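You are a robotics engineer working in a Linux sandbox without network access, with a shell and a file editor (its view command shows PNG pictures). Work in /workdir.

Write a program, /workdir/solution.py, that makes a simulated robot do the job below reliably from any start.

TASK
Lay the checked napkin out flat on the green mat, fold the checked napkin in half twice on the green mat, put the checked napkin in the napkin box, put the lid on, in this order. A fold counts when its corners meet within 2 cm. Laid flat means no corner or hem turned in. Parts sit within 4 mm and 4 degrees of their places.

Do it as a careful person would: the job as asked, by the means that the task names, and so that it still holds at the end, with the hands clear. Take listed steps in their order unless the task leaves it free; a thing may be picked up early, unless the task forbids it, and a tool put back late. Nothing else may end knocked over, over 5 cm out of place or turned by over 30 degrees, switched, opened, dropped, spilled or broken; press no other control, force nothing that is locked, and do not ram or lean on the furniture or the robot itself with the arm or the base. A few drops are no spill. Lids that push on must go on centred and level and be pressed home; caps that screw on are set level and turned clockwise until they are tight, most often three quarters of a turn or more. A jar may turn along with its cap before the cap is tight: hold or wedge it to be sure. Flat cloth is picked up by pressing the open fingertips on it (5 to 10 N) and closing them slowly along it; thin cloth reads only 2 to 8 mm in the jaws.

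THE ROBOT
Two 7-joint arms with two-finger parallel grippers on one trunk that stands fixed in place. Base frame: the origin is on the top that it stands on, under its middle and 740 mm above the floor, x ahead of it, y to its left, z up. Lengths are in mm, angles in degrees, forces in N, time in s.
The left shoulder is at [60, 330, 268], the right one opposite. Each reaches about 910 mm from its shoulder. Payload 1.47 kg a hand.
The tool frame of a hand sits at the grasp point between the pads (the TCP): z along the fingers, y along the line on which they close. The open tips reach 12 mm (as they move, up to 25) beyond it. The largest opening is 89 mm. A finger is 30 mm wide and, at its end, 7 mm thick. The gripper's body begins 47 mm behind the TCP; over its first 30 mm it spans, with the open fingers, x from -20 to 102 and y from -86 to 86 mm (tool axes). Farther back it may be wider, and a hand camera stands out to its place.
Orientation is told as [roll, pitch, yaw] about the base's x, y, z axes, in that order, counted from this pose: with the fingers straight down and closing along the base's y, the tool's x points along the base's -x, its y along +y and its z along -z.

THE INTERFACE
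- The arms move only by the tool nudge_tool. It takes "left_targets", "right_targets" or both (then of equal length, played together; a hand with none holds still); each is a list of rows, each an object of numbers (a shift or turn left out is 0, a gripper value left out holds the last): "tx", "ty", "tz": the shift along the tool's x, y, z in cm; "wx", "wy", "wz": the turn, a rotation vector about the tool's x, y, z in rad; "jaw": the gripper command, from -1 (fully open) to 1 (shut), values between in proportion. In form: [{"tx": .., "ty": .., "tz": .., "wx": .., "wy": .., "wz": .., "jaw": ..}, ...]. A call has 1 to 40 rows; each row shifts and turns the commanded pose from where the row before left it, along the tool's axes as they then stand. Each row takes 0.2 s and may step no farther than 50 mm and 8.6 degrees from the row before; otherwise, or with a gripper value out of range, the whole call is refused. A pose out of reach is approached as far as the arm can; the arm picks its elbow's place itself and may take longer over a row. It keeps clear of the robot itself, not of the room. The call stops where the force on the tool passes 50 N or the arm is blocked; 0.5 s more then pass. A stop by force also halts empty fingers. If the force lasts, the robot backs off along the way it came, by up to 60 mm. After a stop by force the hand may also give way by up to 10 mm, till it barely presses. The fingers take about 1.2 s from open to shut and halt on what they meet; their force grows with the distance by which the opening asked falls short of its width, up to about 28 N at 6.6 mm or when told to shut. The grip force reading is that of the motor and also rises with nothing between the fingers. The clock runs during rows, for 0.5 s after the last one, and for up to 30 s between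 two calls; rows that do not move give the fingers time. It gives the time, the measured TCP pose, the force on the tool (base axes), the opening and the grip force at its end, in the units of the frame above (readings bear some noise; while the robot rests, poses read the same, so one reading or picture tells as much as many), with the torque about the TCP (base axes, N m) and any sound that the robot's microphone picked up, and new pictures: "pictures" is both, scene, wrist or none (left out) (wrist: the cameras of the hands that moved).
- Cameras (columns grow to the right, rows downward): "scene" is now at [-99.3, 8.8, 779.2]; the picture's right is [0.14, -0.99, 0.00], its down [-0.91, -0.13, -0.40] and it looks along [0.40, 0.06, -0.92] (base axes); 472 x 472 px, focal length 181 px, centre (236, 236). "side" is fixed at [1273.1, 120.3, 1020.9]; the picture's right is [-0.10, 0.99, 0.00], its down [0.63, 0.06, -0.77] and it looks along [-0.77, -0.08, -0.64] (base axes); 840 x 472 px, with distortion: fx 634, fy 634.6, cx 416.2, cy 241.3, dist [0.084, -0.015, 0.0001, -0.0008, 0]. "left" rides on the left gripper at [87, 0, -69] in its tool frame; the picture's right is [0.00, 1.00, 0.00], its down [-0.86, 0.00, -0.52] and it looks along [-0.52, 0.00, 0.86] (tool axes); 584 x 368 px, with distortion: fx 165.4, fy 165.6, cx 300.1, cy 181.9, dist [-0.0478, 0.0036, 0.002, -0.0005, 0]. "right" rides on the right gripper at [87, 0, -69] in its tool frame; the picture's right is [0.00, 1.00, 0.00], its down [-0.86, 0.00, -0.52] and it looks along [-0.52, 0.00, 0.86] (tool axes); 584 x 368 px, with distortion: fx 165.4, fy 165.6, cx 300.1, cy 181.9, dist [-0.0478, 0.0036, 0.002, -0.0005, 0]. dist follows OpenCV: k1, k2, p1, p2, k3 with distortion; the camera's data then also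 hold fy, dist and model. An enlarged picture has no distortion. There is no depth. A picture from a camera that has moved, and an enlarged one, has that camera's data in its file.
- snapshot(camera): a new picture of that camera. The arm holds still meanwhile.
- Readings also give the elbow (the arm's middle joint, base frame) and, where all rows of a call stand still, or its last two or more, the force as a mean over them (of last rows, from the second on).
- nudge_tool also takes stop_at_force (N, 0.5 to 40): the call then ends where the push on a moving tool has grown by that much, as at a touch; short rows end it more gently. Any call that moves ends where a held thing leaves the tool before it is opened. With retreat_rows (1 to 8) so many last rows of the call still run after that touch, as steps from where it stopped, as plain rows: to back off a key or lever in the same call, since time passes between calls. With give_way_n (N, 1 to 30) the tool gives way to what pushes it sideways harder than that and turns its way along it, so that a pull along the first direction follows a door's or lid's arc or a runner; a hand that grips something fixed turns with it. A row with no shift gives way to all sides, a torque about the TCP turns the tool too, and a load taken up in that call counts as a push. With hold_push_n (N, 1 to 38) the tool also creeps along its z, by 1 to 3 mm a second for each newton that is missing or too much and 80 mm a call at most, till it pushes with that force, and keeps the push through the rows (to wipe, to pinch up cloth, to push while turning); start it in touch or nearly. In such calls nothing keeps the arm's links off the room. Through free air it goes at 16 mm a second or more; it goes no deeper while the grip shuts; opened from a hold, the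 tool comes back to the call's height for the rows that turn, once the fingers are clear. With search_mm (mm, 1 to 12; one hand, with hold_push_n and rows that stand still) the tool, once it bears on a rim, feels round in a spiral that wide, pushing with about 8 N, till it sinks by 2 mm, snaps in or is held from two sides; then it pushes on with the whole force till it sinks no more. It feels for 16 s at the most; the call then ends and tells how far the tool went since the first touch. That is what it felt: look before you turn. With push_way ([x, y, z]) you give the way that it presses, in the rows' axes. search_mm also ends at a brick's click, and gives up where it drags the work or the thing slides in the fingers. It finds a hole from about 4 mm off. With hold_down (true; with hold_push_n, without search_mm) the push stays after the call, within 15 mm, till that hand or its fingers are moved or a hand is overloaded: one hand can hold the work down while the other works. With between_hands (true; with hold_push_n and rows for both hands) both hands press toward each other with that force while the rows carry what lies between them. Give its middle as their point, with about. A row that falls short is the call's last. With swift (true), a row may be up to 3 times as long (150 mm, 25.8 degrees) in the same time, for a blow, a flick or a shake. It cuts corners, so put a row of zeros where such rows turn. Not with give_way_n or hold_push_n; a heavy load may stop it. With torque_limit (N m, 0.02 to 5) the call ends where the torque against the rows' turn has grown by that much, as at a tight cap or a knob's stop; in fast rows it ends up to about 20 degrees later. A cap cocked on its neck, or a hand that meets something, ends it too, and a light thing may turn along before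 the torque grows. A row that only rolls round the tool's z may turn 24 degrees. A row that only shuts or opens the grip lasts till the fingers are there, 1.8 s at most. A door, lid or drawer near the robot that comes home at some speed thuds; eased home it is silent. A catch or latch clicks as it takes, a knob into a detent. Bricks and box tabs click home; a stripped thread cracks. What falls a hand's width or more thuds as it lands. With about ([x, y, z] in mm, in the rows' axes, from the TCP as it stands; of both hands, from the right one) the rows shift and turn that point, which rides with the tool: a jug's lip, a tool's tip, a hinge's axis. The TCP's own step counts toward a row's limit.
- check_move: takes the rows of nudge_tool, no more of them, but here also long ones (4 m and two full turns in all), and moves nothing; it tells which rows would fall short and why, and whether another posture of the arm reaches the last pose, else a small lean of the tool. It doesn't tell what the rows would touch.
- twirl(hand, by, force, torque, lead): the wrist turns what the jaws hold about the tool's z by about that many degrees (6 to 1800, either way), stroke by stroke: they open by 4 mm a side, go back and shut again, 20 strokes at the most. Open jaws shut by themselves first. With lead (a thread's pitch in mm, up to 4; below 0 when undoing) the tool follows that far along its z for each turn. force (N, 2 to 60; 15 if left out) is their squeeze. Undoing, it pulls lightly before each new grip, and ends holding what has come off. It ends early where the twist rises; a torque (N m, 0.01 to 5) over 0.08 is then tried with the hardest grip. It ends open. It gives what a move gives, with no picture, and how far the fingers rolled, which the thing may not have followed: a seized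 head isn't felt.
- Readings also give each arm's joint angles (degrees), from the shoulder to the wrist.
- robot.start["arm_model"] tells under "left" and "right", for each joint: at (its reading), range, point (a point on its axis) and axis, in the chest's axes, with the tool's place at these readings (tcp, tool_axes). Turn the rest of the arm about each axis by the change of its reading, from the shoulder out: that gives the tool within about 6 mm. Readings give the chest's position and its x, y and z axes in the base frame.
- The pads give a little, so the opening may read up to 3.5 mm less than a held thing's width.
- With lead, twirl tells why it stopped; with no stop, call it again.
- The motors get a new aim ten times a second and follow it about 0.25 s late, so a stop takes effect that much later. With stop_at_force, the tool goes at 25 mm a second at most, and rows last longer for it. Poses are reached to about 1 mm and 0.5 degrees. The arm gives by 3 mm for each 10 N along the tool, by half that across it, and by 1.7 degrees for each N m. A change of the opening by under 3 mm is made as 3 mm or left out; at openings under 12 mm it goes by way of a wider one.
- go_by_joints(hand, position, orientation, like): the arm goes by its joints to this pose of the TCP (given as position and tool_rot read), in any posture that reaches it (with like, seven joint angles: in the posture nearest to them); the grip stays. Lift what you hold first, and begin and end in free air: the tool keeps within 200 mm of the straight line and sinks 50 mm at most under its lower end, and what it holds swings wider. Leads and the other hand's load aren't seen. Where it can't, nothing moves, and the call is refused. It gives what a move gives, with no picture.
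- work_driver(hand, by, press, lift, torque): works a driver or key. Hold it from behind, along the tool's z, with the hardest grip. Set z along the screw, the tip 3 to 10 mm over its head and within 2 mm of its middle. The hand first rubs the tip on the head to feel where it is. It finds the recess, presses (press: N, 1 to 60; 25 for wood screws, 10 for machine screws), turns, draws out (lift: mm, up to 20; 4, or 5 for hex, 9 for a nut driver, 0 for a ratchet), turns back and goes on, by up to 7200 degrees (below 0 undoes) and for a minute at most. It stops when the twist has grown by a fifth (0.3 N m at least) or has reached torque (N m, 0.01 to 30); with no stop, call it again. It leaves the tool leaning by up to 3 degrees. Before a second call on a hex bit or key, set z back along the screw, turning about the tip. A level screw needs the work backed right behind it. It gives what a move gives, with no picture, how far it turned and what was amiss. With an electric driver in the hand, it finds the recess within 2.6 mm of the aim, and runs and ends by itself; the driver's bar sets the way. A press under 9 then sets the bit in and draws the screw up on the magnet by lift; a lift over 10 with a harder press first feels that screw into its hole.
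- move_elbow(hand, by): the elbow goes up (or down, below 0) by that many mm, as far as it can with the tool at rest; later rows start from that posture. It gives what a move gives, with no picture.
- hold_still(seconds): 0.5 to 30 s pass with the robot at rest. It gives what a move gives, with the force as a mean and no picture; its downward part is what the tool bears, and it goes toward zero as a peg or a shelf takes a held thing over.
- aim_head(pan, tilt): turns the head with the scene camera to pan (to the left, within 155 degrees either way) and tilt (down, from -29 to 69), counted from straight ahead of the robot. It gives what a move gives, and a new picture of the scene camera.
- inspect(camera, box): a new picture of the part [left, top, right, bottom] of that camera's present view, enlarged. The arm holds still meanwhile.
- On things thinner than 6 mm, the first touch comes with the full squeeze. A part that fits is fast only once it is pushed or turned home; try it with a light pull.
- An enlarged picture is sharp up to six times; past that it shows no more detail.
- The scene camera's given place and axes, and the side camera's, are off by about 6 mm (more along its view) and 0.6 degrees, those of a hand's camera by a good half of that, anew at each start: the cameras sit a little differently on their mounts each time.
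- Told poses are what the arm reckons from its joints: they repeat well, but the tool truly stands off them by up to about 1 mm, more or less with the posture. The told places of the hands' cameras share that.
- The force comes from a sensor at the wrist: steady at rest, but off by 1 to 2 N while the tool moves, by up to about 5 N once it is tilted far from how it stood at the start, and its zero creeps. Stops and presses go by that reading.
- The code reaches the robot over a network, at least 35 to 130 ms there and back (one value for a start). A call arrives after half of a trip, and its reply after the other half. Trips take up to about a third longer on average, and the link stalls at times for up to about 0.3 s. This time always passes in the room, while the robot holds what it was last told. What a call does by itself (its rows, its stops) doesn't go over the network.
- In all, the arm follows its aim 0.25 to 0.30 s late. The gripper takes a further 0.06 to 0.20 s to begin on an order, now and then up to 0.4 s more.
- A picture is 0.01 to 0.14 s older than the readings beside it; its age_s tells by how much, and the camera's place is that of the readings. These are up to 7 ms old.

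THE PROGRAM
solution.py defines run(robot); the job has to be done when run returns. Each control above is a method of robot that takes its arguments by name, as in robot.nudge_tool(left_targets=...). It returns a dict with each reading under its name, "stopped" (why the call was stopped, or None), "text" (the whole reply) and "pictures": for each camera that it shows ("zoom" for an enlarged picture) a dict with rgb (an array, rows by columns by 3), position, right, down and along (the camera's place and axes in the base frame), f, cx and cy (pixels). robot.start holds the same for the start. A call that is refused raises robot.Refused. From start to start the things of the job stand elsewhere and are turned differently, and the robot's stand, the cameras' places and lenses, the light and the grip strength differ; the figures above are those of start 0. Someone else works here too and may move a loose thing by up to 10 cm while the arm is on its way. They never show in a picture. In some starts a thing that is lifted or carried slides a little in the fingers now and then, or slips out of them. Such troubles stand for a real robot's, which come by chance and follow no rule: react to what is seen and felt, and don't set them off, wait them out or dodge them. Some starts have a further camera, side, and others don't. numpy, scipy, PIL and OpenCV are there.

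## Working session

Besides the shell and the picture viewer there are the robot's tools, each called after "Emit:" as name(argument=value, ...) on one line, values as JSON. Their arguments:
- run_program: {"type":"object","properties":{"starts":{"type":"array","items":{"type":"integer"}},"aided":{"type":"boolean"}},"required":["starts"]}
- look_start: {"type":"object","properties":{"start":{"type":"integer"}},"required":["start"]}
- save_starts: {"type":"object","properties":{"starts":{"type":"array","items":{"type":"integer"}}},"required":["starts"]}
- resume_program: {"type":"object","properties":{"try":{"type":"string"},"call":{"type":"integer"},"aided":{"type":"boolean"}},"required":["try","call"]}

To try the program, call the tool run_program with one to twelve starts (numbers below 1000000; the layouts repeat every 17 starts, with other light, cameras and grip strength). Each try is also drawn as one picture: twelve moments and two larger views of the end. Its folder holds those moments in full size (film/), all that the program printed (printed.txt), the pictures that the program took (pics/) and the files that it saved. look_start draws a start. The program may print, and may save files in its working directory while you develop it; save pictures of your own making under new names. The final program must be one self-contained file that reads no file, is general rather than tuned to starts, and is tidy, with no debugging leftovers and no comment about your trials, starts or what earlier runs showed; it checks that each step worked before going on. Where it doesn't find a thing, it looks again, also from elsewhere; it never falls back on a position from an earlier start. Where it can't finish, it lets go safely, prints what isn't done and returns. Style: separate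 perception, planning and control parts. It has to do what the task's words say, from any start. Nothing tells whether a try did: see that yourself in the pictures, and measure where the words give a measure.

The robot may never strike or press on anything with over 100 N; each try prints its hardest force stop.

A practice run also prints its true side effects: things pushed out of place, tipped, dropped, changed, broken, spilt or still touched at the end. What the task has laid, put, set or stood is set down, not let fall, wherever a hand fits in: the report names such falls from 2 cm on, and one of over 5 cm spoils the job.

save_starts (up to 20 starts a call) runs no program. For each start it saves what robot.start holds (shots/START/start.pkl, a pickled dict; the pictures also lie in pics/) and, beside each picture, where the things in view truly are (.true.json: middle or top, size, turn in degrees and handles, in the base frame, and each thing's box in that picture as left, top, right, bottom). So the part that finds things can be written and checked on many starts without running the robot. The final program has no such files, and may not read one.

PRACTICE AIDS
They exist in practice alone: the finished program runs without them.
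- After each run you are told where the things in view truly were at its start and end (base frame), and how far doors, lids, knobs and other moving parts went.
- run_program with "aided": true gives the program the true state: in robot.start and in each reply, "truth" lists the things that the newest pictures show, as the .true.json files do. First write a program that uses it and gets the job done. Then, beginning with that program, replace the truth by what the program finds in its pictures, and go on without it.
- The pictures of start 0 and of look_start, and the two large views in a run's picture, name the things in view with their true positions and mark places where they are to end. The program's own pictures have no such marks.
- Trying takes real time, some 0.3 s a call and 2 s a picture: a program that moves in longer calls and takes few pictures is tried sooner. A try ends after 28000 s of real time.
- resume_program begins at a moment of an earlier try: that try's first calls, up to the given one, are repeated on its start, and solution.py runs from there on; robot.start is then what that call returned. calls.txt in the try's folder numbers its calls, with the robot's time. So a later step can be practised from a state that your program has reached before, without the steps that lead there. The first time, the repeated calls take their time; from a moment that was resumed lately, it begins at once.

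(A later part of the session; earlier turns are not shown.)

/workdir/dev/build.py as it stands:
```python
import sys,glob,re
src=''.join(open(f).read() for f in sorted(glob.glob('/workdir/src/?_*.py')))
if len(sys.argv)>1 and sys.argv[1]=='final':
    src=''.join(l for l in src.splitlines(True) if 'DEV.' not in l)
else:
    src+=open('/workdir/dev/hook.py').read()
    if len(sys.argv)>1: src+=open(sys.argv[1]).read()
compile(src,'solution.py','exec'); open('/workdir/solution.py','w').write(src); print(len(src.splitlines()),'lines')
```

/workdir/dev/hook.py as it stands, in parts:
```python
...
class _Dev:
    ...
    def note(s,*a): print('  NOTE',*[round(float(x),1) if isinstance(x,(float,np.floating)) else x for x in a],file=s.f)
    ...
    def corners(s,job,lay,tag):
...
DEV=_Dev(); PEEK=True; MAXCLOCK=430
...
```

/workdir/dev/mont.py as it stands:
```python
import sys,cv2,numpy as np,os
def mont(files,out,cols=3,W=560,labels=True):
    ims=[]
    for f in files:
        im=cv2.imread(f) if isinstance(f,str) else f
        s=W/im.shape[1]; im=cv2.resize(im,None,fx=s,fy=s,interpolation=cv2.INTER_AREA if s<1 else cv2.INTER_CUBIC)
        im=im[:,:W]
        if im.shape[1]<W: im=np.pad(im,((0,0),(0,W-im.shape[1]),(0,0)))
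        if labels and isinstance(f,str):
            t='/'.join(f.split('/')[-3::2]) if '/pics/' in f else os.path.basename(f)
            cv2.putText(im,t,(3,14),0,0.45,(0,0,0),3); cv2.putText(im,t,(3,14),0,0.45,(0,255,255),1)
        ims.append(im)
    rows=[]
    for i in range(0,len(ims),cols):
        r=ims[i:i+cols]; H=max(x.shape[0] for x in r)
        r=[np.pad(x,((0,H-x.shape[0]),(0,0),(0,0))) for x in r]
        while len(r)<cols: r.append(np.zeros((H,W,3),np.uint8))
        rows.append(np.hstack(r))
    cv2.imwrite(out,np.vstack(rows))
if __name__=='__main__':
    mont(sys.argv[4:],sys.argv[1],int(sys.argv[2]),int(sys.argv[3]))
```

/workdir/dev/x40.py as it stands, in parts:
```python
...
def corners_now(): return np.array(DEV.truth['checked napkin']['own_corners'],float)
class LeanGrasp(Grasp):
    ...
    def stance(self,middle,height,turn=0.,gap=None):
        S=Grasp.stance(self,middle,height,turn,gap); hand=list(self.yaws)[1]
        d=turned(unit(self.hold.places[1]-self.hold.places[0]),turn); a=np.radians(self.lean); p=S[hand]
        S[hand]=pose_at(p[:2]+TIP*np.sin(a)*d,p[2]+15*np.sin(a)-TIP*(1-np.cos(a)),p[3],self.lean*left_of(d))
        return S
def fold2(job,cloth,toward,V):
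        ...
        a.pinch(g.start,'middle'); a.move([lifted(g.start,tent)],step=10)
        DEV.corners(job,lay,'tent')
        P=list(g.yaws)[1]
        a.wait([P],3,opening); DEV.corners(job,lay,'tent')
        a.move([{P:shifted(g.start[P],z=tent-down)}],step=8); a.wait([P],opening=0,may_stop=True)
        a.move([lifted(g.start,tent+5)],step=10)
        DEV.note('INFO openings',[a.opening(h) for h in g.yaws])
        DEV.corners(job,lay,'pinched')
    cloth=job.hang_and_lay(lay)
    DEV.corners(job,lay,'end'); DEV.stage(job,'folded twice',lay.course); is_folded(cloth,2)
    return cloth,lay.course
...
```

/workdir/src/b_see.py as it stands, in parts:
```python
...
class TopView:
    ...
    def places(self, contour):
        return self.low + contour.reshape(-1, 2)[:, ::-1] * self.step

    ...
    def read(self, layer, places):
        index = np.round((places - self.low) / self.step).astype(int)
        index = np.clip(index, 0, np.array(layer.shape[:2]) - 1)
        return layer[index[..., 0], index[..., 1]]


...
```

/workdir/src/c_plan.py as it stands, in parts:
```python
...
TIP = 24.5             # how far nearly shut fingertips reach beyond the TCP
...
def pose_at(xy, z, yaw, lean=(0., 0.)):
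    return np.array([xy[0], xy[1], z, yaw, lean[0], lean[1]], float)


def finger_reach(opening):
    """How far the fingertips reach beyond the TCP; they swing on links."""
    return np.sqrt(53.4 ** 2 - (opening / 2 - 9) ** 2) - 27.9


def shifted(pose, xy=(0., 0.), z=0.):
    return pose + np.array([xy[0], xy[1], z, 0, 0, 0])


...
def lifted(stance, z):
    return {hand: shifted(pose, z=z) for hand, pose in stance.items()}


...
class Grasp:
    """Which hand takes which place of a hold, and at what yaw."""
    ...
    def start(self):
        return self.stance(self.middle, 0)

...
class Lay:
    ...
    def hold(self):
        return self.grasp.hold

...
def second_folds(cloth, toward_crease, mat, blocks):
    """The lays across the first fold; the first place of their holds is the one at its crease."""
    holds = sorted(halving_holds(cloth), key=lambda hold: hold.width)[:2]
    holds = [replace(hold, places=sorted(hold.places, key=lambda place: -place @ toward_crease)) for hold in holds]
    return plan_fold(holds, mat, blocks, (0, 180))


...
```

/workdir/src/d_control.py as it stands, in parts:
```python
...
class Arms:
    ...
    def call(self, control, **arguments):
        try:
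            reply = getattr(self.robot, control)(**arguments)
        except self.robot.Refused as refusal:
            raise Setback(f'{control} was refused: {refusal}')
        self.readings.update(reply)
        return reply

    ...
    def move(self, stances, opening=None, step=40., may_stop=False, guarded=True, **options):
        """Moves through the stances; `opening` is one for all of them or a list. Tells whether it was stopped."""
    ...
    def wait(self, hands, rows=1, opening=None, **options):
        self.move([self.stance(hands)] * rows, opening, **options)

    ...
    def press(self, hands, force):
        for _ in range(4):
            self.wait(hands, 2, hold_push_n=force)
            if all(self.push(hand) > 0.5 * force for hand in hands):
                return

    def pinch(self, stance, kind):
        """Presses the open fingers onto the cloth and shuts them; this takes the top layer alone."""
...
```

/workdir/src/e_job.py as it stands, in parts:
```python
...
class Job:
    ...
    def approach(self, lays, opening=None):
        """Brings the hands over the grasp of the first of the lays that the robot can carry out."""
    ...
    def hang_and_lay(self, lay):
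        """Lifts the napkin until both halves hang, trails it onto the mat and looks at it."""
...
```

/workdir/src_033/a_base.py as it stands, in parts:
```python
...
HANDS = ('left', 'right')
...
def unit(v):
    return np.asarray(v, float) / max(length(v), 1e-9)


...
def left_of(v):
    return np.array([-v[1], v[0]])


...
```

View /workdir/v/m.png

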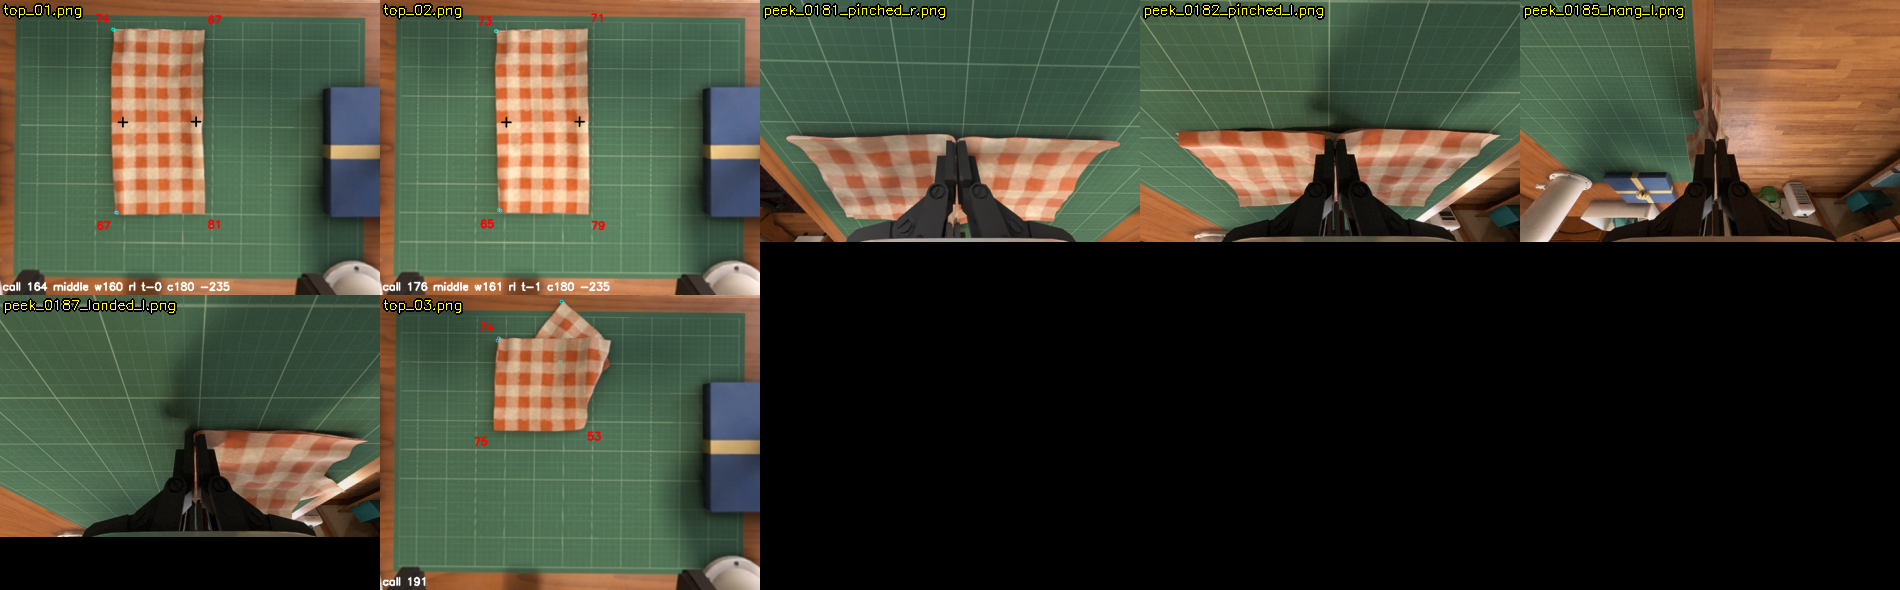

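```bash
cd /workdir; cut -c1-260 runs/040_start8/log.txt | sed -n 1,70p
```

```text
  NOTE INFO variant 039_start8,lean,10,10,18
  NOTE restored 276.6 276.9
[160 811s c277.9] nudge 2  l:[300.4 480.8 259.5] [   0.     0.1 -179.8] F[0.4, -0.5, -0.5] M[0.07, 0.09, -0.02] o88.8 g0 j[-11, -7, -24] r:[288.6   0.1 369.5] [  0.   12.1 179.7] F[0.8, -0.6, -0.4] M[0.07, 0.09, 0.02] o88.8 g0 j[153, -22, 73]
[161 813s c277.9] snaps  {'camera': 'right'}
  TRUE napkin [[200, 74, 1], [201, 76, 1], [516, 81, 3], [515, 80, 4]] open 0.49 top 15.0 d [2, 315, 2, 315, 316, 314]
  TRUE napkin box [312.0, 380.0, 20.0] -180.0 tilt 0 [0.0, 40.0]
  TRUE bow lid [312.0, -384.0, 22.0] -179.0 tilt 0 [0.0, 44.0]
[162 814s c277.9] inspe  {'camera': 'right', 'box': [184, 37, 457, 224]}
[163 821s c282.6] nudge 13  l:[354.9  63.7 109.2] [ -0.1   0.  -89.7] F[0.4, -0.3, -0.5] M[0.03, 0.09, -0.01] o30.4 g0 j[52, 6, 128] r:[357.2 -62.3 110. ] [ 0.1  0.2 90.2] F[0.7, -0.4, -0.1] M[0.06, 0.1, 0.0] o29.6 g0 j[140, -3, 134]
[164 822s c282.6] check 15 
    ! every row is in reach
  NOTE plan middle w160 rl t-0 c180 -235
  NOTE REL before [[-156, 74, 1], [-155, 76, 1], [159, 78, 4], [160, 79, 3]]
[165 827s c286.6] nudge 13  l:[301.9 479.7 260.2] [  0.   -0.2 179.7] F[0.4, -0.5, -0.4] M[0.06, 0.09, -0.02] o88.8 g0 j[-11, -7, -25] r:[357.1 -33.6 110. ] [ 0.1  0.2 90.2] F[0.8, -0.4, -0.3] M[0.05, 0.12, 0.01] o88.8 g0 j[140, 1, 134]
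[166 830s c288.2] nudge 5  r:[356.8 -34.   16.9] [ 0.2  0.3 90.2] F[0.2, -0.4, -0.3] M[0.04, 0.04, 0.0] o88.8 g0 j[148, 20, 120]
[167 834s c289.3] nudge 2 {'hold_push_n': 3} r:[356.4 -33.6  14.9] [ 0.1  0.2 90.2] F[0.5, 0.0, 0.0] M[-0.01, 0.08, 0.0] o88.8 g0 j[148, 20, 120]
[168 838s c290.2] nudge 2 {'hold_push_n': 3} r:[357.  -33.3  13.7] [ 0.1  0.1 90.1] F[-0.6, -1.2, 4.8] M[0.03, 0.07, 0.01] o89.2 g0 j[148, 21, 120]
[169 845s c291.5] nudge 3  r:[357.4 -41.4  13.8] [ 0.  -0.1 90.3] F[0.7, 1.2, 4.2] M[0.01, 0.16, -0.01] o88.8 g0 j[148, 21, 118]
[170 849s c292.2] nudge 1  r:[357.3 -41.8  13.8] [ 0.  -0.1 90.3] F[0.8, 1.0, 4.0] M[0.03, 0.15, -0.01] o88.8 g0 j[148, 21, 118]
[171 852s c293.1] nudge 1  r:[356.  -43.8  31.2] [ 0.   0.  90.2] F[0.9, -0.1, 0.1] M[0.0, 0.14, 0.0] o88.8 g0 j[144, 17, 121]
[172 857s c297.1] nudge 13  l:[298.8 479.6 259.9] [  0.   -0.2 179.7] F[0.3, -0.6, -0.6] M[0.08, 0.06, -0.01] o88.8 g0 j[-11, -7, -25] r:[289.4   0.4 370.2] [ -0.2  11.8 179.9] F[0.9, -0.4, -0.3] M[0.05, 0.11, 0.03] o88.8 g0 j[150, -23, 73]
[173 859s c297.1] snaps  {'camera': 'right'}
  TRUE napkin [[204, 68, 1], [205, 71, 1], [513, 76, 3], [513, 75, 4]] open 0.49 top 12.0 d [3, 308, 1, 309, 309, 308]
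[174 860s c297.1] inspe  {'camera': 'right', 'box': [184, 36, 458, 223]}
  NOTE INFO slid [6.0, 5.0, 5.0, 5.0]
[175 865s c300.9] nudge 13  l:[356.6  57.  110.8] [ -0.1   0.1 -89.1] F[0.4, -0.2, -0.2] M[0.0, 0.06, -0.02] o30.4 g0 j[54, 4, 130] r:[357.5 -68.9 109.7] [-0.1  0.2 90.9] F[0.7, -0.5, 0.2] M[0.07, 0.1, 0.02] o30.0 g0 j[136, -5, 134]
[176 866s c300.9] check 15 
    ! every row is in reach
  NOTE plan middle w161 rl t-1 c180 -235
  NOTE INFO edge 19.5
  NOTE REL before [[-152, 74, 1], [-150, 77, 1], [158, 78, 4], [158, 79, 3]]
[177 869s c302.2] nudge 3  l:[355.9  64.5  28.9] [  0.2 -10.1 -89.4] F[0.5, -0.4, -0.2] M[0.02, 0.12, -0.03] o30.4 g0 j[47, -1, 128] r:[357.3 -68.   27.6] [ 0.3  0.  90.8] F[0.4, 0.0, 0.1] M[-0.01, 0.06, 0.01] o30.0 g0 j[142, 17, 118]
[178 876s c303.2] nudge 2 {'hold_push_n': 5.0} l:[356.7  63.6  28.3] [  0.1  -9.9 -89.3] F[-0.2, 1.5, 8.3] M[0.13, 0.3, -0.05] o30.9 g1 j[46, -2, 129] r:[358.3 -67.7  26.3] [ 0.2 -0.1 90.8] F[-0.2, -2.2, 8.2] M[0.02, 0.12, 0.01] o30.4 g1 j[142, 18, 117]
[179 920s c308.8] nudge 1 {'hold_push_n': 5.0} l:[356.8  63.4  28. ] [  0.   -9.9 -89.5] F[-0.6, -0.1, 5.1] M[0.09, 0.08, -0.03] o2.3 g4 j[46, -2, 129] r:[358.6 -67.7  26.6] [ 0.1 -0.1 90.8] F[0.5, -0.4, 5.2] M[0.01, 0.08, 0.0] o6.3 g13 j[142, 18, 117]
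[180 934s c310.2] nudge 1  l:[355.3  64.4  40.2] [ -0.1 -10.  -89.5] F[0.6, -0.3, -0.8] M[0.01, 0.1, -0.04] o2.3 g4 j[50, 4, 125] r:[357.3 -68.4  38.7] [ 0.1 -0.2 90.8] F[0.8, -0.3, -0.1] M[0.03, 0.12, 0.01] o1.7 g28 j[139, 14, 120]
  NOTE INFO openings [1.7, 2.3]
[181 936s c310.2] inspe  {'camera': 'right', 'box': [110, 50, 490, 310]}
  TRUE napkin [[213, 69, 1], [209, 68, 1], [509, 69, 3], [499, 71, 4]] open 0.46 top 25.0 d [4, 300, 10, 286, 296, 290]
[182 938s c310.2] inspe  {'camera': 'left', 'box': [110, 50, 490, 310]}
  NOTE REL pinched [[-142, 75, 1], [-147, 74, 1], [144, 74, 4], [153, 72, 3]]
[183 972s c314.1] nudge 16  l:[568.6  68.8 203.9] [ -0.1 -10.  -89.9] F[0.6, -0.3, -0.5] M[0.0, 0.09, -0.03] o2.3 g3 j[45, -9, 122] r:[568.3 -63.9 202.6] [ 0.1  0.2 89.9] F[0.6, -0.3, -0.2] M[0.03, 0.09, 0.03] o1.7 g28 j[134, 21, 104]
[184 978s c315.3] nudge 3  l:[568.3  68.9 204.4] [  0.  -10.  -89.8] F[0.5, -0.6, -0.8] M[0.05, 0.08, -0.03] o2.3 g3 j[46, -9, 122] r:[568.  -64.  202.9] [ 0.   0.1 89.9] F[0.4, -0.3, -0.2] M[0.04, 0.07, 0.02] o1.7 g28 j[134, 21, 104]
[185 980s c315.3] inspe  {'camera': 'left', 'box': [110, 50, 490, 310]}
  TRUE napkin [[558, 73, 34], [527, -20, 1], [586, -25, -27], [570, 72, 33]] open 0.1 top 190.0 d [103, 65, 115, 12, 119, 106]
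  NOTE REL hang [[225, 73, 34], [194, -20, 1], [237, 72, 33], [253, -25, -27]]
[186 1038s c320.8] nudge 24  l:[347.5  67.8  30.6] [  0.  -10.  -89.9] F[0.7, -0.3, -0.6] M[0.03, 0.11, -0.03] o2.3 g4 j[52, -1, 128] r:[351.5 -61.8  33.9] [-0.7 -0.2 89.7] F[3.4, -1.2, 12.7] M[-0.04, -0.09, 0.0] o2.7 g28 j[136, 17, 120]
[187 1040s c320.8] inspe  {'camera': 'left', 'box': [110, 50, 490, 310]}
  TRUE napkin [[489, 74, 7], [451, -35, 1], [556, -38, 5], [493, 73, 8]] open 0.3 top 30.0 d [116, 105, 128, 4, 131, 116]
  NOTE REL landed [[156, 74, 7], [118, -35, 1], [160, 73, 8], [223, -38, 5]]
[188 1053s c322.9] nudge 7  l:[333.3  67.9  62.2] [  0.  -10.  -89.8] F[0.5, -0.5, -0.8] M[0.03, 0.08, -0.03] o28.3 g0 j[73, 28, 109] r:[333.  -64.3  59.6] [ 0.1  0.1 90.2] F[0.5, -0.2, -0.2] M[0.03, 0.07, 0.0] o27.9 g0 j[129, 4, 131]
[189 1059s c327.1] nudge 14  l:[301.  480.1 258.7] [  0.1   0.2 179.9] F[0.3, -0.6, -0.4] M[0.08, 0.06, -0.03] o88.8 g0 j[-3, -2, -30] r:[288.6   0.1 370.5] [  0.   12.  179.9] F[0.7, -0.5, -0.4] M[0.07, 0.08, 0.02] o88.8 g0 j[143, -27, 78]
[190 1060s c327.1] snaps  {'camera': 'right'}
  TRUE napkin [[488, 73, 8], [451, -35, 1], [555, -37, 5], [492, 71, 8]] open 0.32 top 30.0 d [114, 104, 125, 4, 129, 114]
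[191 1061s c327.1] inspe  {'camera': 'right', 'box': [184, 36, 457, 223]}
  NOTE REL end [[155, 73, 8], [118, -35, 1], [159, 71, 8], [222, -37, 5]]
  NOTE RESULT [4, 104, 114, 114, 125, 129] top 30.0
  NOTE STAGE folded twice call 191
  NOTE FOLD 2 [282.3 267.5 140.5 155.5] 39.8 [  2.7 111.1   2.    6. ]
```

```bash
cd /workdir; python3 - <<'EOF'
s=open('dev/x40.py').read()
s=s.replace("    cloth=job.hang_and_lay(lay)\n","""    if kind=='pressed':
        tent,opening,force=map(float,V[1:4])
        lay=job.approach(second_folds(cloth,toward,job.mat,job.blocks)); g=lay.grasp; M,P=g.yaws
        DEV.corners(job,lay,'before')
        a.pinch({M:g.start[M]},'middle'); a.move([{M:shifted(g.start[M],z=tent)}],step=10)
        r=finger_reach(opening)-TIP
        a.move([{P:shifted(g.start[P],z=r+30)},{P:shifted(g.start[P],z=r+2.5)}],opening,step=20)
        a.press([P],force)
        DEV.corners(job,lay,'tent')
        a.wait([P],opening=0,hold_push_n=force,may_stop=True)
        a.move([a.stance([P],z=14)],0,may_stop=True)
        a.move([lifted(g.start,50)],0,step=12)
        DEV.note('INFO openings',[a.opening(h) for h in g.yaws])
        DEV.corners(job,lay,'pinched')
    cloth=job.hang_and_lay(lay)
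""")
open('dev/x40.py','w').write(s)
EOF
python3 dev/build.py dev/x40.py; echo "039_start8,pressed,35,40,10 039_start8,pressed,35,40,24 039_start8,regrip,45,26,22" > dev/variants.txt; grep -h "hold_push_n': 5" runs/039_start*/log.txt | grep -oE " o[0-3]\.[0-9] g[0-9]+" | awk '{print $2}' | sort | uniq -c | sort -rn | head
```

```text
1941 lines
     30 g28
     11 g4
     11 g25
     10 g5
     10 g3
      9 g8
      9 g27
      7 g6
      7 g2
      6 g7
```

Emit:
resume_program(try="039_start8", call=159, aided=true)

```text
start 8: the program ran to its end; ended at 312 s after 27 calls; force stops 0; side effects: none; picture: runs/041_start8/film.png
truly, at the start (base frame, mm): checked napkin middle [383.0, -50.0, 22.0], its own corners [[463.0, -90.0, 1.0], [407.0, 15.0, 1.0], [423.0, -12.0, 23.0], [300.0, -149.0, 12.0]], 18% lying open; green mat top [315.0, -50.0, 0.0], turned 90.0 degrees; napkin box top [309.0, 169.0, 4.0], turned -151.0 degrees; napkin box middle [309.0, 169.0, 20.0], turned -151.0 degrees; bow lid middle [294.0, -331.0, 22.0], turned 148.0 degrees
truly, at the end (base frame, mm): checked napkin middle [428.0, -21.0, 6.0], its own corners [[462.0, 55.0, 18.0], [481.0, -21.0, 1.0], [551.0, -32.0, 5.0], [482.0, 73.0, 20.0]], 31% lying open; green mat top [315.0, -50.0, 0.0], turned 90.0 degrees; napkin box top [312.0, 380.0, 4.0], turned -180.0 degrees; napkin box middle [312.0, 380.0, 20.0], turned -180.0 degrees; bow lid middle [312.0, -384.0, 22.0], turned -179.0 degrees
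```

Emit:
resume_program(try="039_start8", call=159, aided=true)

```text
start 8: the program ran to its end; ended at 313 s after 27 calls; force stops 0; side effects: none; picture: runs/042_start8/film.png
truly, at the start (base frame, mm): checked napkin middle [383.0, -50.0, 22.0], its own corners [[463.0, -90.0, 1.0], [407.0, 15.0, 1.0], [423.0, -12.0, 23.0], [300.0, -149.0, 12.0]], 18% lying open; green mat top [315.0, -50.0, 0.0], turned 90.0 degrees; napkin box top [309.0, 169.0, 4.0], turned -151.0 degrees; napkin box middle [309.0, 169.0, 20.0], turned -151.0 degrees; bow lid middle [294.0, -331.0, 22.0], turned 148.0 degrees
truly, at the end (base frame, mm): checked napkin middle [425.0, -35.0, 8.0], its own corners [[468.0, 50.0, 18.0], [427.0, -50.0, 1.0], [546.0, -89.0, 5.0], [481.0, 70.0, 5.0]], 33% lying open; green mat top [315.0, -50.0, 0.0], turned 90.0 degrees; napkin box top [312.0, 380.0, 4.0], turned -180.0 degrees; napkin box middle [312.0, 380.0, 20.0], turned -180.0 degrees; bow lid middle [312.0, -384.0, 22.0], turned -179.0 degrees
```

Emit:
resume_program(try="039_start8", call=159, aided=true)

```text
start 8: the program ran to its end; ended at 317 s after 27 calls; force stops 0; side effects: none; picture: runs/043_start8/film.png
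truly, at the start (base frame, mm): checked napkin middle [383.0, -50.0, 22.0], its own corners [[463.0, -90.0, 1.0], [407.0, 15.0, 1.0], [423.0, -12.0, 23.0], [300.0, -149.0, 12.0]], 18% lying open; green mat top [315.0, -50.0, 0.0], turned 90.0 degrees; napkin box top [309.0, 169.0, 4.0], turned -151.0 degrees; napkin box middle [309.0, 169.0, 20.0], turned -151.0 degrees; bow lid middle [294.0, -331.0, 22.0], turned 148.0 degrees
truly, at the end (base frame, mm): checked napkin middle [411.0, 3.0, 6.0], its own corners [[476.0, 77.0, 4.0], [496.0, 48.0, 1.0], [504.0, 73.0, 5.0], [474.0, 86.0, 5.0]], 27% lying open; green mat top [315.0, -50.0, 0.0], turned 90.0 degrees; napkin box top [312.0, 380.0, 4.0], turned -180.0 degrees; napkin box middle [312.0, 380.0, 20.0], turned -180.0 degrees; bow lid middle [312.0, -384.0, 22.0], turned -179.0 degrees
```

```bash
cd /workdir; cat > dev/many.sh <<'EOF'
#!/bin/bash
cd /workdir; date; F=""
for r in "$@"; do d=$(ls -d runs/$r*); echo "== $d"; grep -E -A12 "NOTE EXC" $d/log.txt | tail -4; grep -E "NOTE (REL|PROBE|RESULT|SETB|squee|FOLD|PACK|flat|INFO)|^    ! .*(fall short|stopped)" $d/log.txt | sed 's/  NOTE //; s/, /,/g; s/REL //' | cut -c1-150; F="$F $(ls -tr $d/top_* $d/peek_* | grep -E "${PICK:-.}" | tail -${COLS:-5})"; done
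python3 dev/mont.py v/m.png ${COLS:-5} ${TILE:-380} $F
EOF
chmod +x dev/many.sh; PICK="_l.png|top_02" dev/many.sh 041 042 043
```

```text
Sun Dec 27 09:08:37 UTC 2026
== runs/041_start8
INFO variant 039_start8,pressed,35,40,10
before [[-156,73,1],[-155,75,1],[159,79,4],[160,80,3]]
tent [[-145,62,2],[-146,66,1],[149,60,4],[156,63,4]]
INFO openings [2.1,8.8]
pinched [[-131,71,2],[-135,74,1],[118,79,4],[142,70,4]]
hang [[218,68,32],[199,-5,1],[235,82,49],[261,-21,-18]]
landed [[128,55,19],[149,-21,1],[148,74,19],[219,-33,4]]
end [[129,55,18],[148,-21,1],[149,73,20],[218,-32,5]]
RESULT [27,71,80,96,125,127] top 30.0
FOLD 2 [223.5 211.5 169.6 159. ] 29.3 [ 5.7 55.2 11.2  5.2]
== runs/042_start8
INFO variant 039_start8,pressed,35,40,24
before [[-156,74,1],[-155,76,1],[159,78,4],[160,79,3]]
tent [[-148,61,2],[-149,65,1],[151,57,4],[156,59,4]]
INFO openings [2.1,9.7]
pinched [[-130,73,2],[-134,74,1],[118,79,2],[146,65,4]]
hang [[224,64,30],[164,-44,1],[228,75,46],[254,-13,-6]]
landed [[134,50,17],[95,-50,1],[147,71,5],[214,-88,5]]
end [[135,50,18],[94,-50,1],[148,70,5],[213,-89,5]]
RESULT [27,109,125,132,160,172] top 34.0
FOLD 2 [310.1 320.2 123.2 152.1] 37.5 [  2.5 128.    5.1   7.6]
== runs/043_start8
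INFO variant 039_start8,regrip,45,26,22
before [[-156,73,1],[-155,75,1],[159,79,4],[160,80,3]]
tent [[-131,77,1],[-138,75,1],[132,76,3],[144,73,2]]
tent [[-129,78,1],[-137,75,1],[130,76,3],[143,73,3]]
INFO openings [2.1,2.1]
pinched [[-111,89,1],[-126,81,1],[114,84,5],[133,77,4]]
hang [[221,83,51],[239,73,25],[254,90,56],[250,78,27]]
landed [[143,78,5],[163,50,1],[140,87,5],[170,75,5]]
end [[143,77,4],[163,48,1],[141,86,5],[171,73,5]]
RESULT [9,27,28,33,35,44] top 26.0
FOLD 2 [160.7 160.  163.3 191.6] 14.1 [ 4.1  4.6  0.8 16.5]
```

View /workdir/v/m.png

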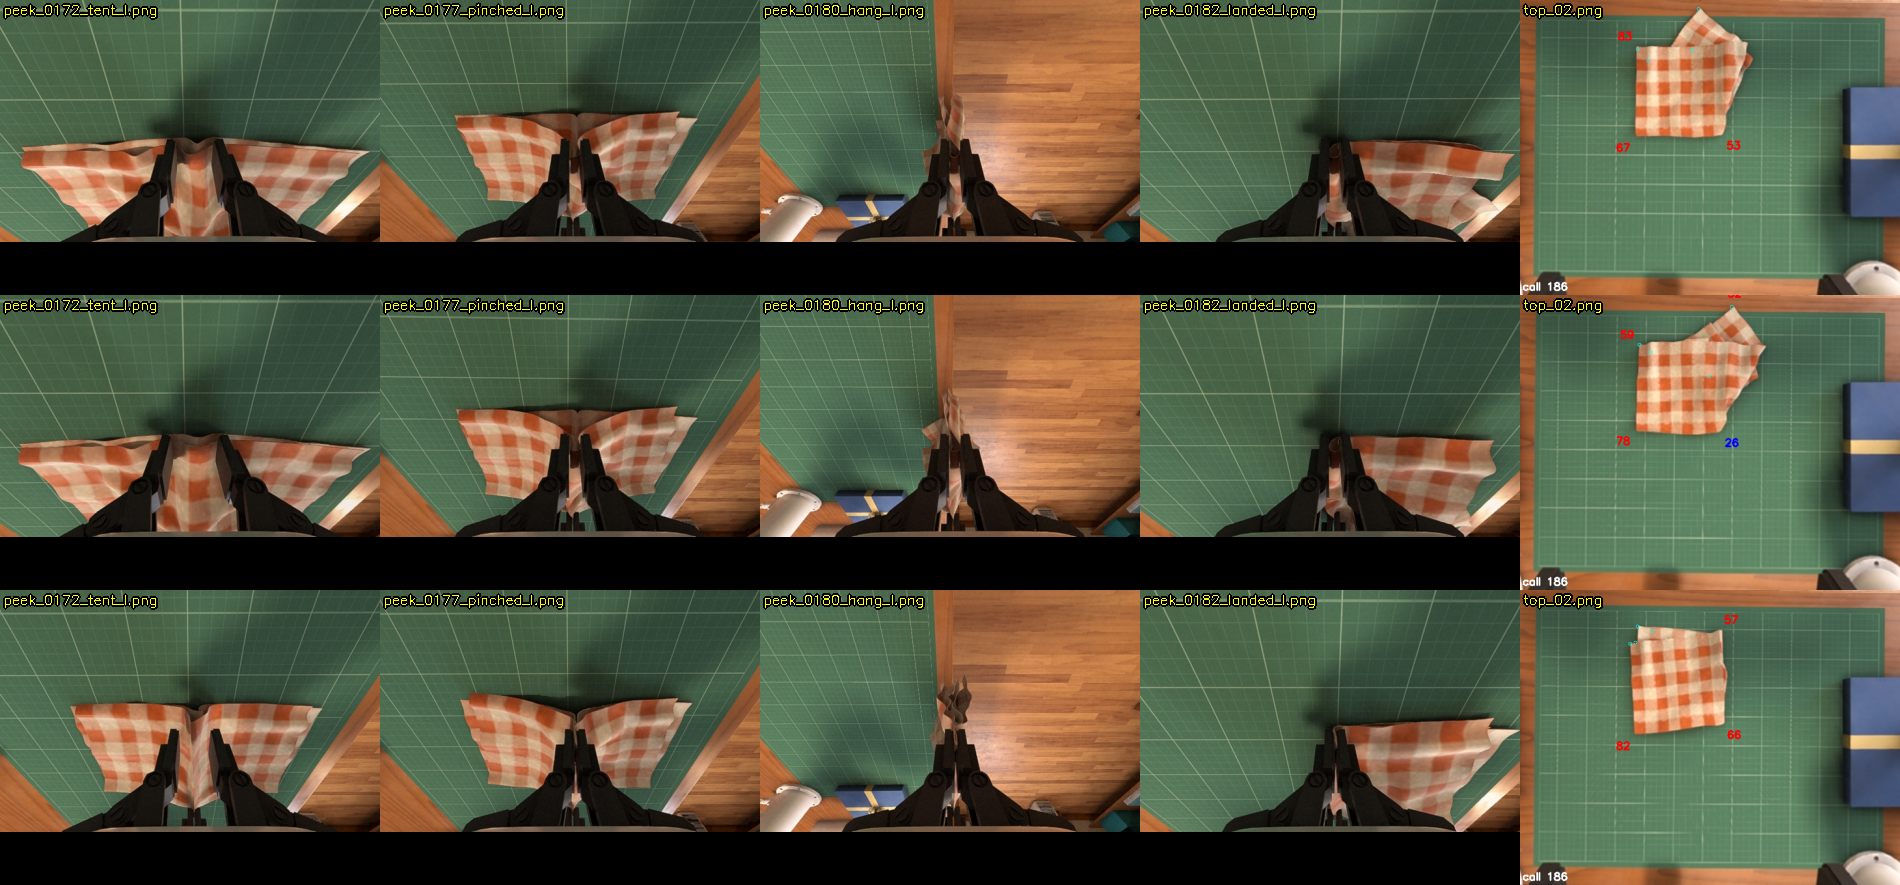

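```bash
cd /workdir; for r in 041 043; do grep -E "^\[|^    !" runs/${r}_start8/log.txt | sed -n 6,26p | sed -E 's/ M\[[^]]*\]//g; s/ j\[[^]]*\]//g' | cut -c1-220; done
```

```text
    ! every row is in reach
[165 13s c283.0] nudge 3  r:[355.6 -61.3  26.9] [ 0.4  0.  89.9] F[0.9, -0.1, 0.1] o29.6 g0
[166 17s c284.0] nudge 2 {'hold_push_n': 5.0} r:[356.8 -60.3  26.3] [ 0.2 -0.2 89.9] F[-0.4, -1.7, 7.3] o30.0 g1
[167 25s c285.6] nudge 1 {'hold_push_n': 5.0} r:[357.1 -60.   26.9] [ 0.  -0.4 90.2] F[1.4, -0.1, 4.2] o5.2 g20
[168 30s c286.4] nudge 1  r:[355.7 -61.2  37.9] [-0.1  0.  90. ] F[0.3, -0.1, -0.2] o2.1 g10
[169 35s c287.6] nudge 3  r:[356.5 -61.8  59.9] [-0.1  0.  90.1] F[0.3, -0.3, -0.5] o2.1 g10
[170 41s c289.2] nudge 5  l:[356.7  64.4  26.2] [ -0.2  -0.2 -90.1] F[0.2, -0.8, 0.3] o40.3 g0
[171 48s c290.9] nudge 2 {'hold_push_n': 10.0} l:[359.4  62.2  26.4] [  0.2  -0.4 -89.9] F[-0.5, 0.1, 15.7] o31.3 g2
[172 50s c290.9] inspe  {'camera': 'left', 'box': [110, 50, 490, 310]}
[173 63s c293.0] nudge 1 {'hold_push_n': 10.0} l:[358.6  62.8  26.8] [  0.2  -0.3 -90.1] F[0.5, -1.0, 8.4] o8.8 g26
[174 69s c293.8] nudge 1  l:[356.2  64.4  36.2] [ -0.1  -0.1 -90. ] F[0.5, -0.5, -0.7] o8.8 g26
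[175 76s c295.2] nudge 4  l:[356.9  63.3  74.2] [ -0.1  -0.1 -90. ] F[0.5, -0.5, -0.6] o8.8 g26 r:[356.7 -62.2  74.2] [-0.1  0.  90.1] F[0.7, -0.2, -0.2] o2.1 g10
[176 78s c295.2] inspe  {'camera': 'right', 'box': [110, 50, 490, 310]}
[177 79s c295.2] inspe  {'camera': 'left', 'box': [110, 50, 490, 310]}
[178 97s c298.7] nudge 14  l:[567.8  63.1 202.1] [ -0.2  -0.1 -90.1] F[0.3, -0.6, -0.5] o8.8 g26 r:[568.6 -62.2 201.4] [ 0.   0.  90.1] F[0.4, -0.3, -0.3] o2.1 g10
[179 101s c299.9] nudge 3  l:[567.5  63.3 202.3] [ -0.1  -0.1 -90. ] F[0.3, -0.6, -0.6] o8.8 g26 r:[568.6 -62.2 202.4] [-0.1  0.  90.1] F[0.5, -0.4, -0.1] o2.1 g10
[180 103s c299.9] inspe  {'camera': 'left', 'box': [110, 50, 490, 310]}
[181 139s c306.0] nudge 24  l:[347.7  62.5  27.8] [ -0.1  -0.1 -90.1] F[0.6, -0.6, -0.1] o8.8 g26 r:[348.9 -61.7  32.8] [-0.4 -0.2 89.7] F[2.7, -1.4, 9.9] o3.1 g28
[182 141s c306.0] inspe  {'camera': 'left', 'box': [110, 50, 490, 310]}
[183 151s c308.0] nudge 7  l:[333.4  62.7  59.7] [ -0.1  -0.1 -90. ] F[0.4, -0.6, -0.6] o28.3 g0 r:[332.6 -63.4  60.5] [ 0.1  0.3 89.9] F[0.5, -0.1, -0.4] o27.9 g0
[184 156s c311.4] nudge 14  l:[299.4 479.7 260.8] [  0.1   0.4 180. ] F[0.3, -0.4, -0.3] o88.8 g0 r:[289.3   0.8 370.6] [   0.2   11.8 -179.8] F[0.7, -0.2, -0.4] o88.8 g0
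    ! every row is in reach
[165 17s c284.6] nudge 3  l:[355.8  62.9  27.2] [  0.1   0.  -89.9] F[0.2, -0.2, 0.3] o30.4 g0 r:[356.3 -62.3  27.2] [ 0.2  0.  89.9] F[0.7, -0.3, 0.1] o29.6 g0
[166 22s c285.6] nudge 2 {'hold_push_n': 5.0} l:[356.7  62.4  26.4] [  0.2   0.  -89.9] F[-1.7, 1.4, 11.5] o30.9 g0 r:[357.5 -61.2  26. ] [ 0.1 -0.2 89.9] F[-0.5, -1.6, 7.0] o30.0 g1
[167 80s c291.2] nudge 1 {'hold_push_n': 5.0} l:[356.5  62.4  26.3] [  0.    0.  -90.1] F[0.2, -0.5, 4.4] o2.1 g28 r:[357.9 -60.8  26.4] [ 0.1 -0.2 89.9] F[0.3, -0.5, 4.4] o6.1 g14
[168 89s c292.0] nudge 1  l:[355.7  62.9  37.2] [ -0.2   0.  -90. ] F[0.7, -0.5, -0.5] o2.1 g28 r:[356.  -62.4  37.9] [ 0.2 -0.1 89.9] F[0.4, -0.3, -0.2] o2.1 g2
[169 99s c293.4] nudge 4  l:[356.   63.5  69.9] [ -0.1   0.  -90.1] F[0.4, -0.6, -0.4] o2.1 g28 r:[357.  -61.5  70.4] [ 0.2 -0.1 89.9] F[0.5, -0.1, -0.1] o2.1 g3
[170 101s c293.4] inspe  {'camera': 'left', 'box': [110, 50, 490, 310]}
[171 111s c295.3] nudge 3  l:[356.   63.5  69.7] [ -0.1   0.  -90.1] F[0.3, -0.4, -0.5] o26.0 g0
[172 113s c295.3] inspe  {'camera': 'left', 'box': [110, 50, 490, 310]}
[173 119s c296.6] nudge 3  l:[356.2  63.6  47.4] [ -0.2   0.  -90. ] F[0.4, -0.5, -0.4] o26.0 g0
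[174 129s c298.1] nudge 1  l:[356.5  64.4  47.4] [ -0.1   0.  -90.1] F[0.2, -0.5, -0.5] o2.1 g28
[175 140s c299.6] nudge 3  l:[356.5  63.2  74.7] [ -0.1   0.  -90.1] F[0.4, -0.6, -0.6] o2.1 g28 r:[355.7 -61.5  74.7] [-0.2 -0.1 90. ] F[0.4, -0.3, 0.2] o2.1 g2
[176 142s c299.6] inspe  {'camera': 'right', 'box': [110, 50, 490, 310]}
[177 144s c299.6] inspe  {'camera': 'left', 'box': [110, 50, 490, 310]}
[178 177s c303.9] nudge 14  l:[567.1  63.9 203.6] [  0.3   0.  -89.8] F[0.4, -0.5, -0.4] o2.1 g28 r:[567.9 -61.7 202.2] [-0.1  0.1 90. ] F[0.6, -0.2, 0.1] o2.1 g3
[179 184s c305.1] nudge 3  l:[567.   63.9 203.4] [  0.3   0.  -89.8] F[0.3, -0.6, -0.6] o2.1 g28 r:[567.9 -61.8 202.2] [-0.1  0.1 90. ] F[0.5, -0.3, 0.1] o2.1 g3
[180 186s c305.1] inspe  {'camera': 'left', 'box': [110, 50, 490, 310]}
[181 238s c310.6] nudge 24  l:[347.9  62.   29.5] [  0.   -0.1 -89.8] F[0.9, -0.6, 1.8] o2.1 g28 r:[349.7 -62.9  31.9] [-0.5 -0.1 89.9] F[1.6, -1.1, 9.3] o4.4 g8
[182 241s c310.6] inspe  {'camera': 'left', 'box': [110, 50, 490, 310]}
[183 256s c313.5] nudge 7  l:[333.1  62.   59.3] [ -0.1   0.  -89.8] F[0.2, -0.5, -0.5] o28.3 g0 r:[332.9 -63.9  59.9] [-0.1  0.2 90.1] F[0.5, -0.5, 0.2] o27.5 g0
[184 261s c317.0] nudge 14  l:[300.1 480.4 260. ] [  0.    0.1 180. ] F[0.3, 0.0, -0.4] o88.8 g0 r:[289.4   0.4 371. ] [  -0.1   11.8 -179.6] F[0.7, -0.4, -0.3] o88.8 g0
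```

```bash
cd /workdir; python3 - <<'EOF'
s=open('dev/x40.py').read()
s=s.replace("    cloth=job.hang_and_lay(lay)\n","""    if kind=='explore':
        lay=job.approach(second_folds(cloth,toward,job.mat,job.blocks)); g=lay.grasp; M,P=g.yaws
        d=unit(lay.hold.places[0]-lay.hold.places[1]); out=float(V[1])
        DEV.corners(job,lay,'before')
        a.pinch({M:shifted(g.start[M],out*d)},'middle'); DEV.note('INFO opening',a.opening(M))
        for step in V[2:]:
            tow,h,pitch=map(float,step.split('/'))
            m=shifted(g.start[M],(out+tow)*d,h); m=pose_at(m[:2]+TIP*np.sin(np.radians(pitch))*d,m[2],m[3],pitch*left_of(d))
            a.move([{M:m,P:shifted(g.start[P],(tow-75)*d,15)}],step=10); a.wait([P],1,89)
            z=a.call('inspect',camera=P,box=[150,130,450,330]); cv2.imwrite(f'peek_{DEV.n+DEV.base:04d}_{step.replace("/","-")}_l.png',z['pictures']['zoom']['rgb'][:,:,::-1])
            C=corners_now()[DEV.order]; o=g.middle+tow*d; c=lay.hold.inward
            DEV.note('REL',step,np.round(np.c_[(C[:,:2]-o)@c,(C[:,:2]-o)@left_of(c),C[:,2]]).astype(int).tolist())
        return
    cloth=job.hang_and_lay(lay)
""")
open('dev/x40.py','w').write(s)
EOF
python3 dev/build.py dev/x40.py; echo "039_start8,explore,0,0/45/0,40/45/0,80/45/0,80/45/20,100/70/20 039_start8,explore,12,0/45/0,0/45/25,40/45/25,60/70/25,80/90/35" > dev/variants.txt
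```

```text
1954 lines
```

Emit:
resume_program(try="039_start8", call=159, aided=true)

```text
start 8: the program ran to its end; ended at 302 s after 24 calls; force stops 0; side effects: gift napkin is still touched; picture: runs/044_start8/film.png
truly, at the start (base frame, mm): checked napkin middle [383.0, -50.0, 22.0], its own corners [[463.0, -90.0, 1.0], [407.0, 15.0, 1.0], [423.0, -12.0, 23.0], [300.0, -149.0, 12.0]], 18% lying open; green mat top [315.0, -50.0, 0.0], turned 90.0 degrees; napkin box top [309.0, 169.0, 4.0], turned -151.0 degrees; napkin box middle [309.0, 169.0, 20.0], turned -151.0 degrees; bow lid middle [294.0, -331.0, 22.0], turned 148.0 degrees
truly, at the end (base frame, mm): checked napkin middle [360.0, -93.0, 22.0], its own corners [[271.0, -8.0, 2.0], [269.0, -3.0, 1.0], [450.0, -7.0, 6.0], [437.0, -16.0, 4.0]], 34% lying open; green mat top [315.0, -50.0, 0.0], turned 90.0 degrees; napkin box top [312.0, 380.0, 4.0], turned -180.0 degrees; napkin box middle [312.0, 380.0, 20.0], turned -180.0 degrees; bow lid middle [312.0, -384.0, 22.0], turned -179.0 degrees
```

Emit:
resume_program(try="039_start8", call=159, aided=true)

```text
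start 8: the program ran to its end; ended at 302 s after 24 calls; force stops 0; side effects: gift napkin is still touched; picture: runs/045_start8/film.png
truly, at the start (base frame, mm): checked napkin middle [383.0, -50.0, 22.0], its own corners [[463.0, -90.0, 1.0], [407.0, 15.0, 1.0], [423.0, -12.0, 23.0], [300.0, -149.0, 12.0]], 18% lying open; green mat top [315.0, -50.0, 0.0], turned 90.0 degrees; napkin box top [309.0, 169.0, 4.0], turned -151.0 degrees; napkin box middle [309.0, 169.0, 20.0], turned -151.0 degrees; bow lid middle [294.0, -331.0, 22.0], turned 148.0 degrees
truly, at the end (base frame, mm): checked napkin middle [357.0, -103.0, 30.0], its own corners [[246.0, -58.0, 2.0], [231.0, -54.0, 1.0], [479.0, -41.0, 4.0], [471.0, -43.0, 5.0]], 34% lying open; green mat top [315.0, -50.0, 0.0], turned 90.0 degrees; napkin box top [312.0, 380.0, 4.0], turned -180.0 degrees; napkin box middle [312.0, 380.0, 20.0], turned -180.0 degrees; bow lid middle [312.0, -384.0, 22.0], turned -179.0 degrees
```

```bash
cd /workdir; PICK="_l.png" dev/many.sh 044 045
```

```text
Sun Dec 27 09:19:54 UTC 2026
== runs/044_start8
INFO variant 039_start8,explore,0,0/45/0,40/45/0,80/45/0,80/45/20,100/70/20
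before [[-156,73,1],[-155,75,1],[159,79,4],[160,80,3]]
INFO opening 2.1
0/45/0 [[-147,59,2],[-148,63,1],[147,58,4],[153,60,4]]
40/45/0 [[-120,87,2],[-121,91,1],[121,83,4],[127,87,4]]
80/45/0 [[-104,99,2],[-105,104,1],[105,96,4],[111,101,4]]
80/45/20 [[-102,96,2],[-103,101,1],[99,92,4],[110,99,5]]
100/70/20 [[-85,91,2],[-87,96,1],[81,83,4],[94,92,6]]
== runs/045_start8
INFO variant 039_start8,explore,12,0/45/0,0/45/25,40/45/25,60/70/25,80/90/35
before [[-156,73,1],[-155,75,1],[159,79,4],[160,80,3]]
INFO opening 1.7
0/45/0 [[-147,50,2],[-151,54,1],[153,54,4],[158,55,4]]
0/45/25 [[-140,44,2],[-150,49,1],[152,49,4],[158,51,4]]
40/45/25 [[-124,64,2],[-138,70,1],[135,67,5],[143,69,4]]
60/70/25 [[-114,49,2],[-128,55,1],[123,58,5],[131,60,5]]
80/90/35 [[-110,21,2],[-125,25,1],[115,36,5],[123,38,4]]
```

View /workdir/v/m.png

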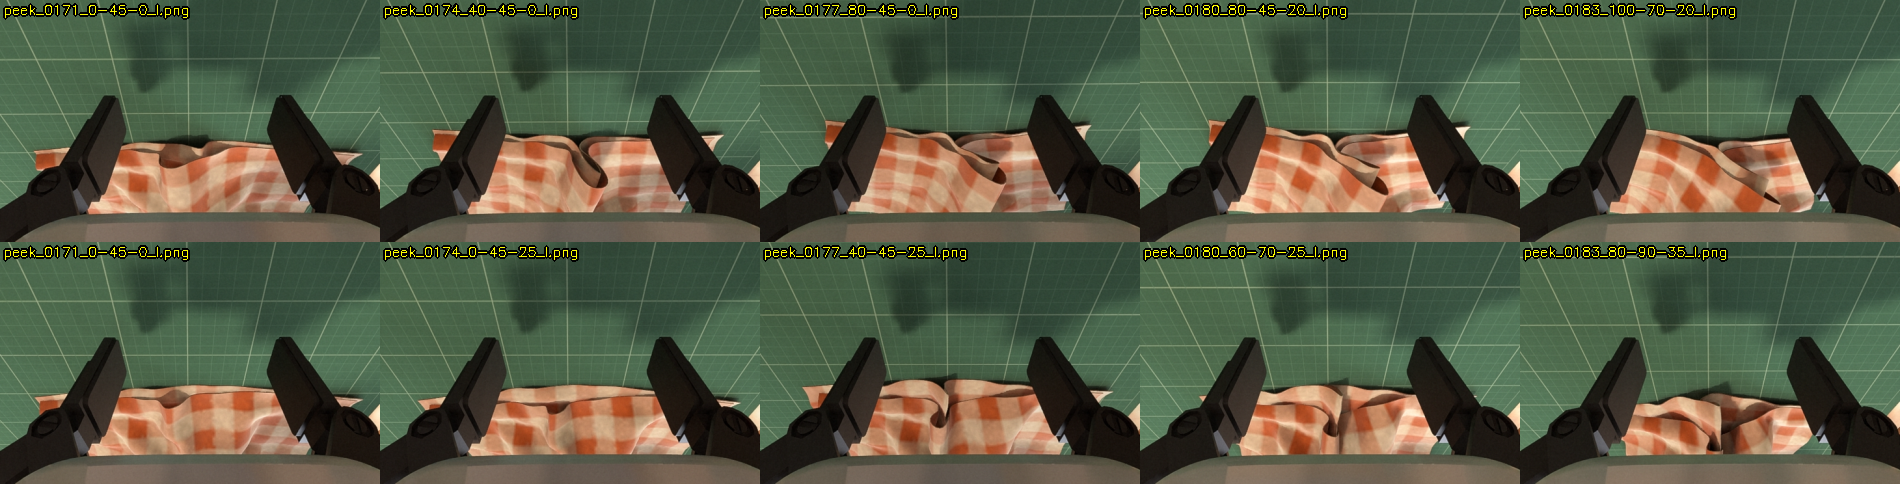

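```bash
cd /workdir; python3 - <<'EOF'
s=open('dev/x40.py').read()
s=s.replace("    cloth=job.hang_and_lay(lay)\n","""    if kind=='tow':
        tent,tow,tips,opening=map(float,V[1:5])
        lay=job.approach(second_folds(cloth,toward,job.mat,job.blocks)); g=lay.grasp; M,P=g.yaws
        d=unit(lay.hold.places[0]-lay.hold.places[1])
        DEV.corners(job,lay,'before')
        a.pinch({M:g.start[M]},'middle')
        a.move([{M:shifted(g.start[M],z=tent),P:shifted(g.start[P],z=tips)}],step=12); a.wait([P],1,opening)
        a.move([a.stance(HANDS,tow*d)],step=8)
        g=Grasp(replace(g.hold,places=[p+tow*d for p in g.hold.places]),g.yaws); lay=replace(lay,grasp=g)
        DEV.corners(job,lay,'tent')
        for wider in (None,18,26):
            if wider: a.wait([P],3,wider)
            a.wait([P],opening=0,may_stop=True); DEV.note('INFO straddle',a.opening(P))
            if a.opening(P)<6: break
        a.move([lifted(g.start,50)],step=12)
        DEV.note('INFO openings',[a.opening(h) for h in g.yaws])
        DEV.corners(job,lay,'pinched')
    cloth=job.hang_and_lay(lay)
""")
open('dev/x40.py','w').write(s)
EOF
python3 dev/build.py dev/x40.py; echo "039_start8,tow,45,28,15,38 039_start8,tow,45,40,25,40" > dev/variants.txt
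```

```text
1971 lines
```

Emit:
resume_program(try="039_start8", call=159, aided=true)

```text
start 8: the program ran to its end; ended at 316 s after 26 calls; force stops 0; side effects: none; picture: runs/046_start8/film.png
truly, at the start (base frame, mm): checked napkin middle [383.0, -50.0, 22.0], its own corners [[463.0, -90.0, 1.0], [407.0, 15.0, 1.0], [423.0, -12.0, 23.0], [300.0, -149.0, 12.0]], 18% lying open; green mat top [315.0, -50.0, 0.0], turned 90.0 degrees; napkin box top [309.0, 169.0, 4.0], turned -151.0 degrees; napkin box middle [309.0, 169.0, 20.0], turned -151.0 degrees; bow lid middle [294.0, -331.0, 22.0], turned 148.0 degrees
truly, at the end (base frame, mm): checked napkin middle [406.0, 10.0, 4.0], its own corners [[472.0, 87.0, 1.0], [475.0, 87.0, 3.0], [473.0, 100.0, 8.0], [455.0, 98.0, 5.0]], 26% lying open; green mat top [315.0, -50.0, 0.0], turned 90.0 degrees; napkin box top [312.0, 380.0, 4.0], turned -180.0 degrees; napkin box middle [312.0, 380.0, 20.0], turned -180.0 degrees; bow lid middle [312.0, -384.0, 22.0], turned -179.0 degrees
```

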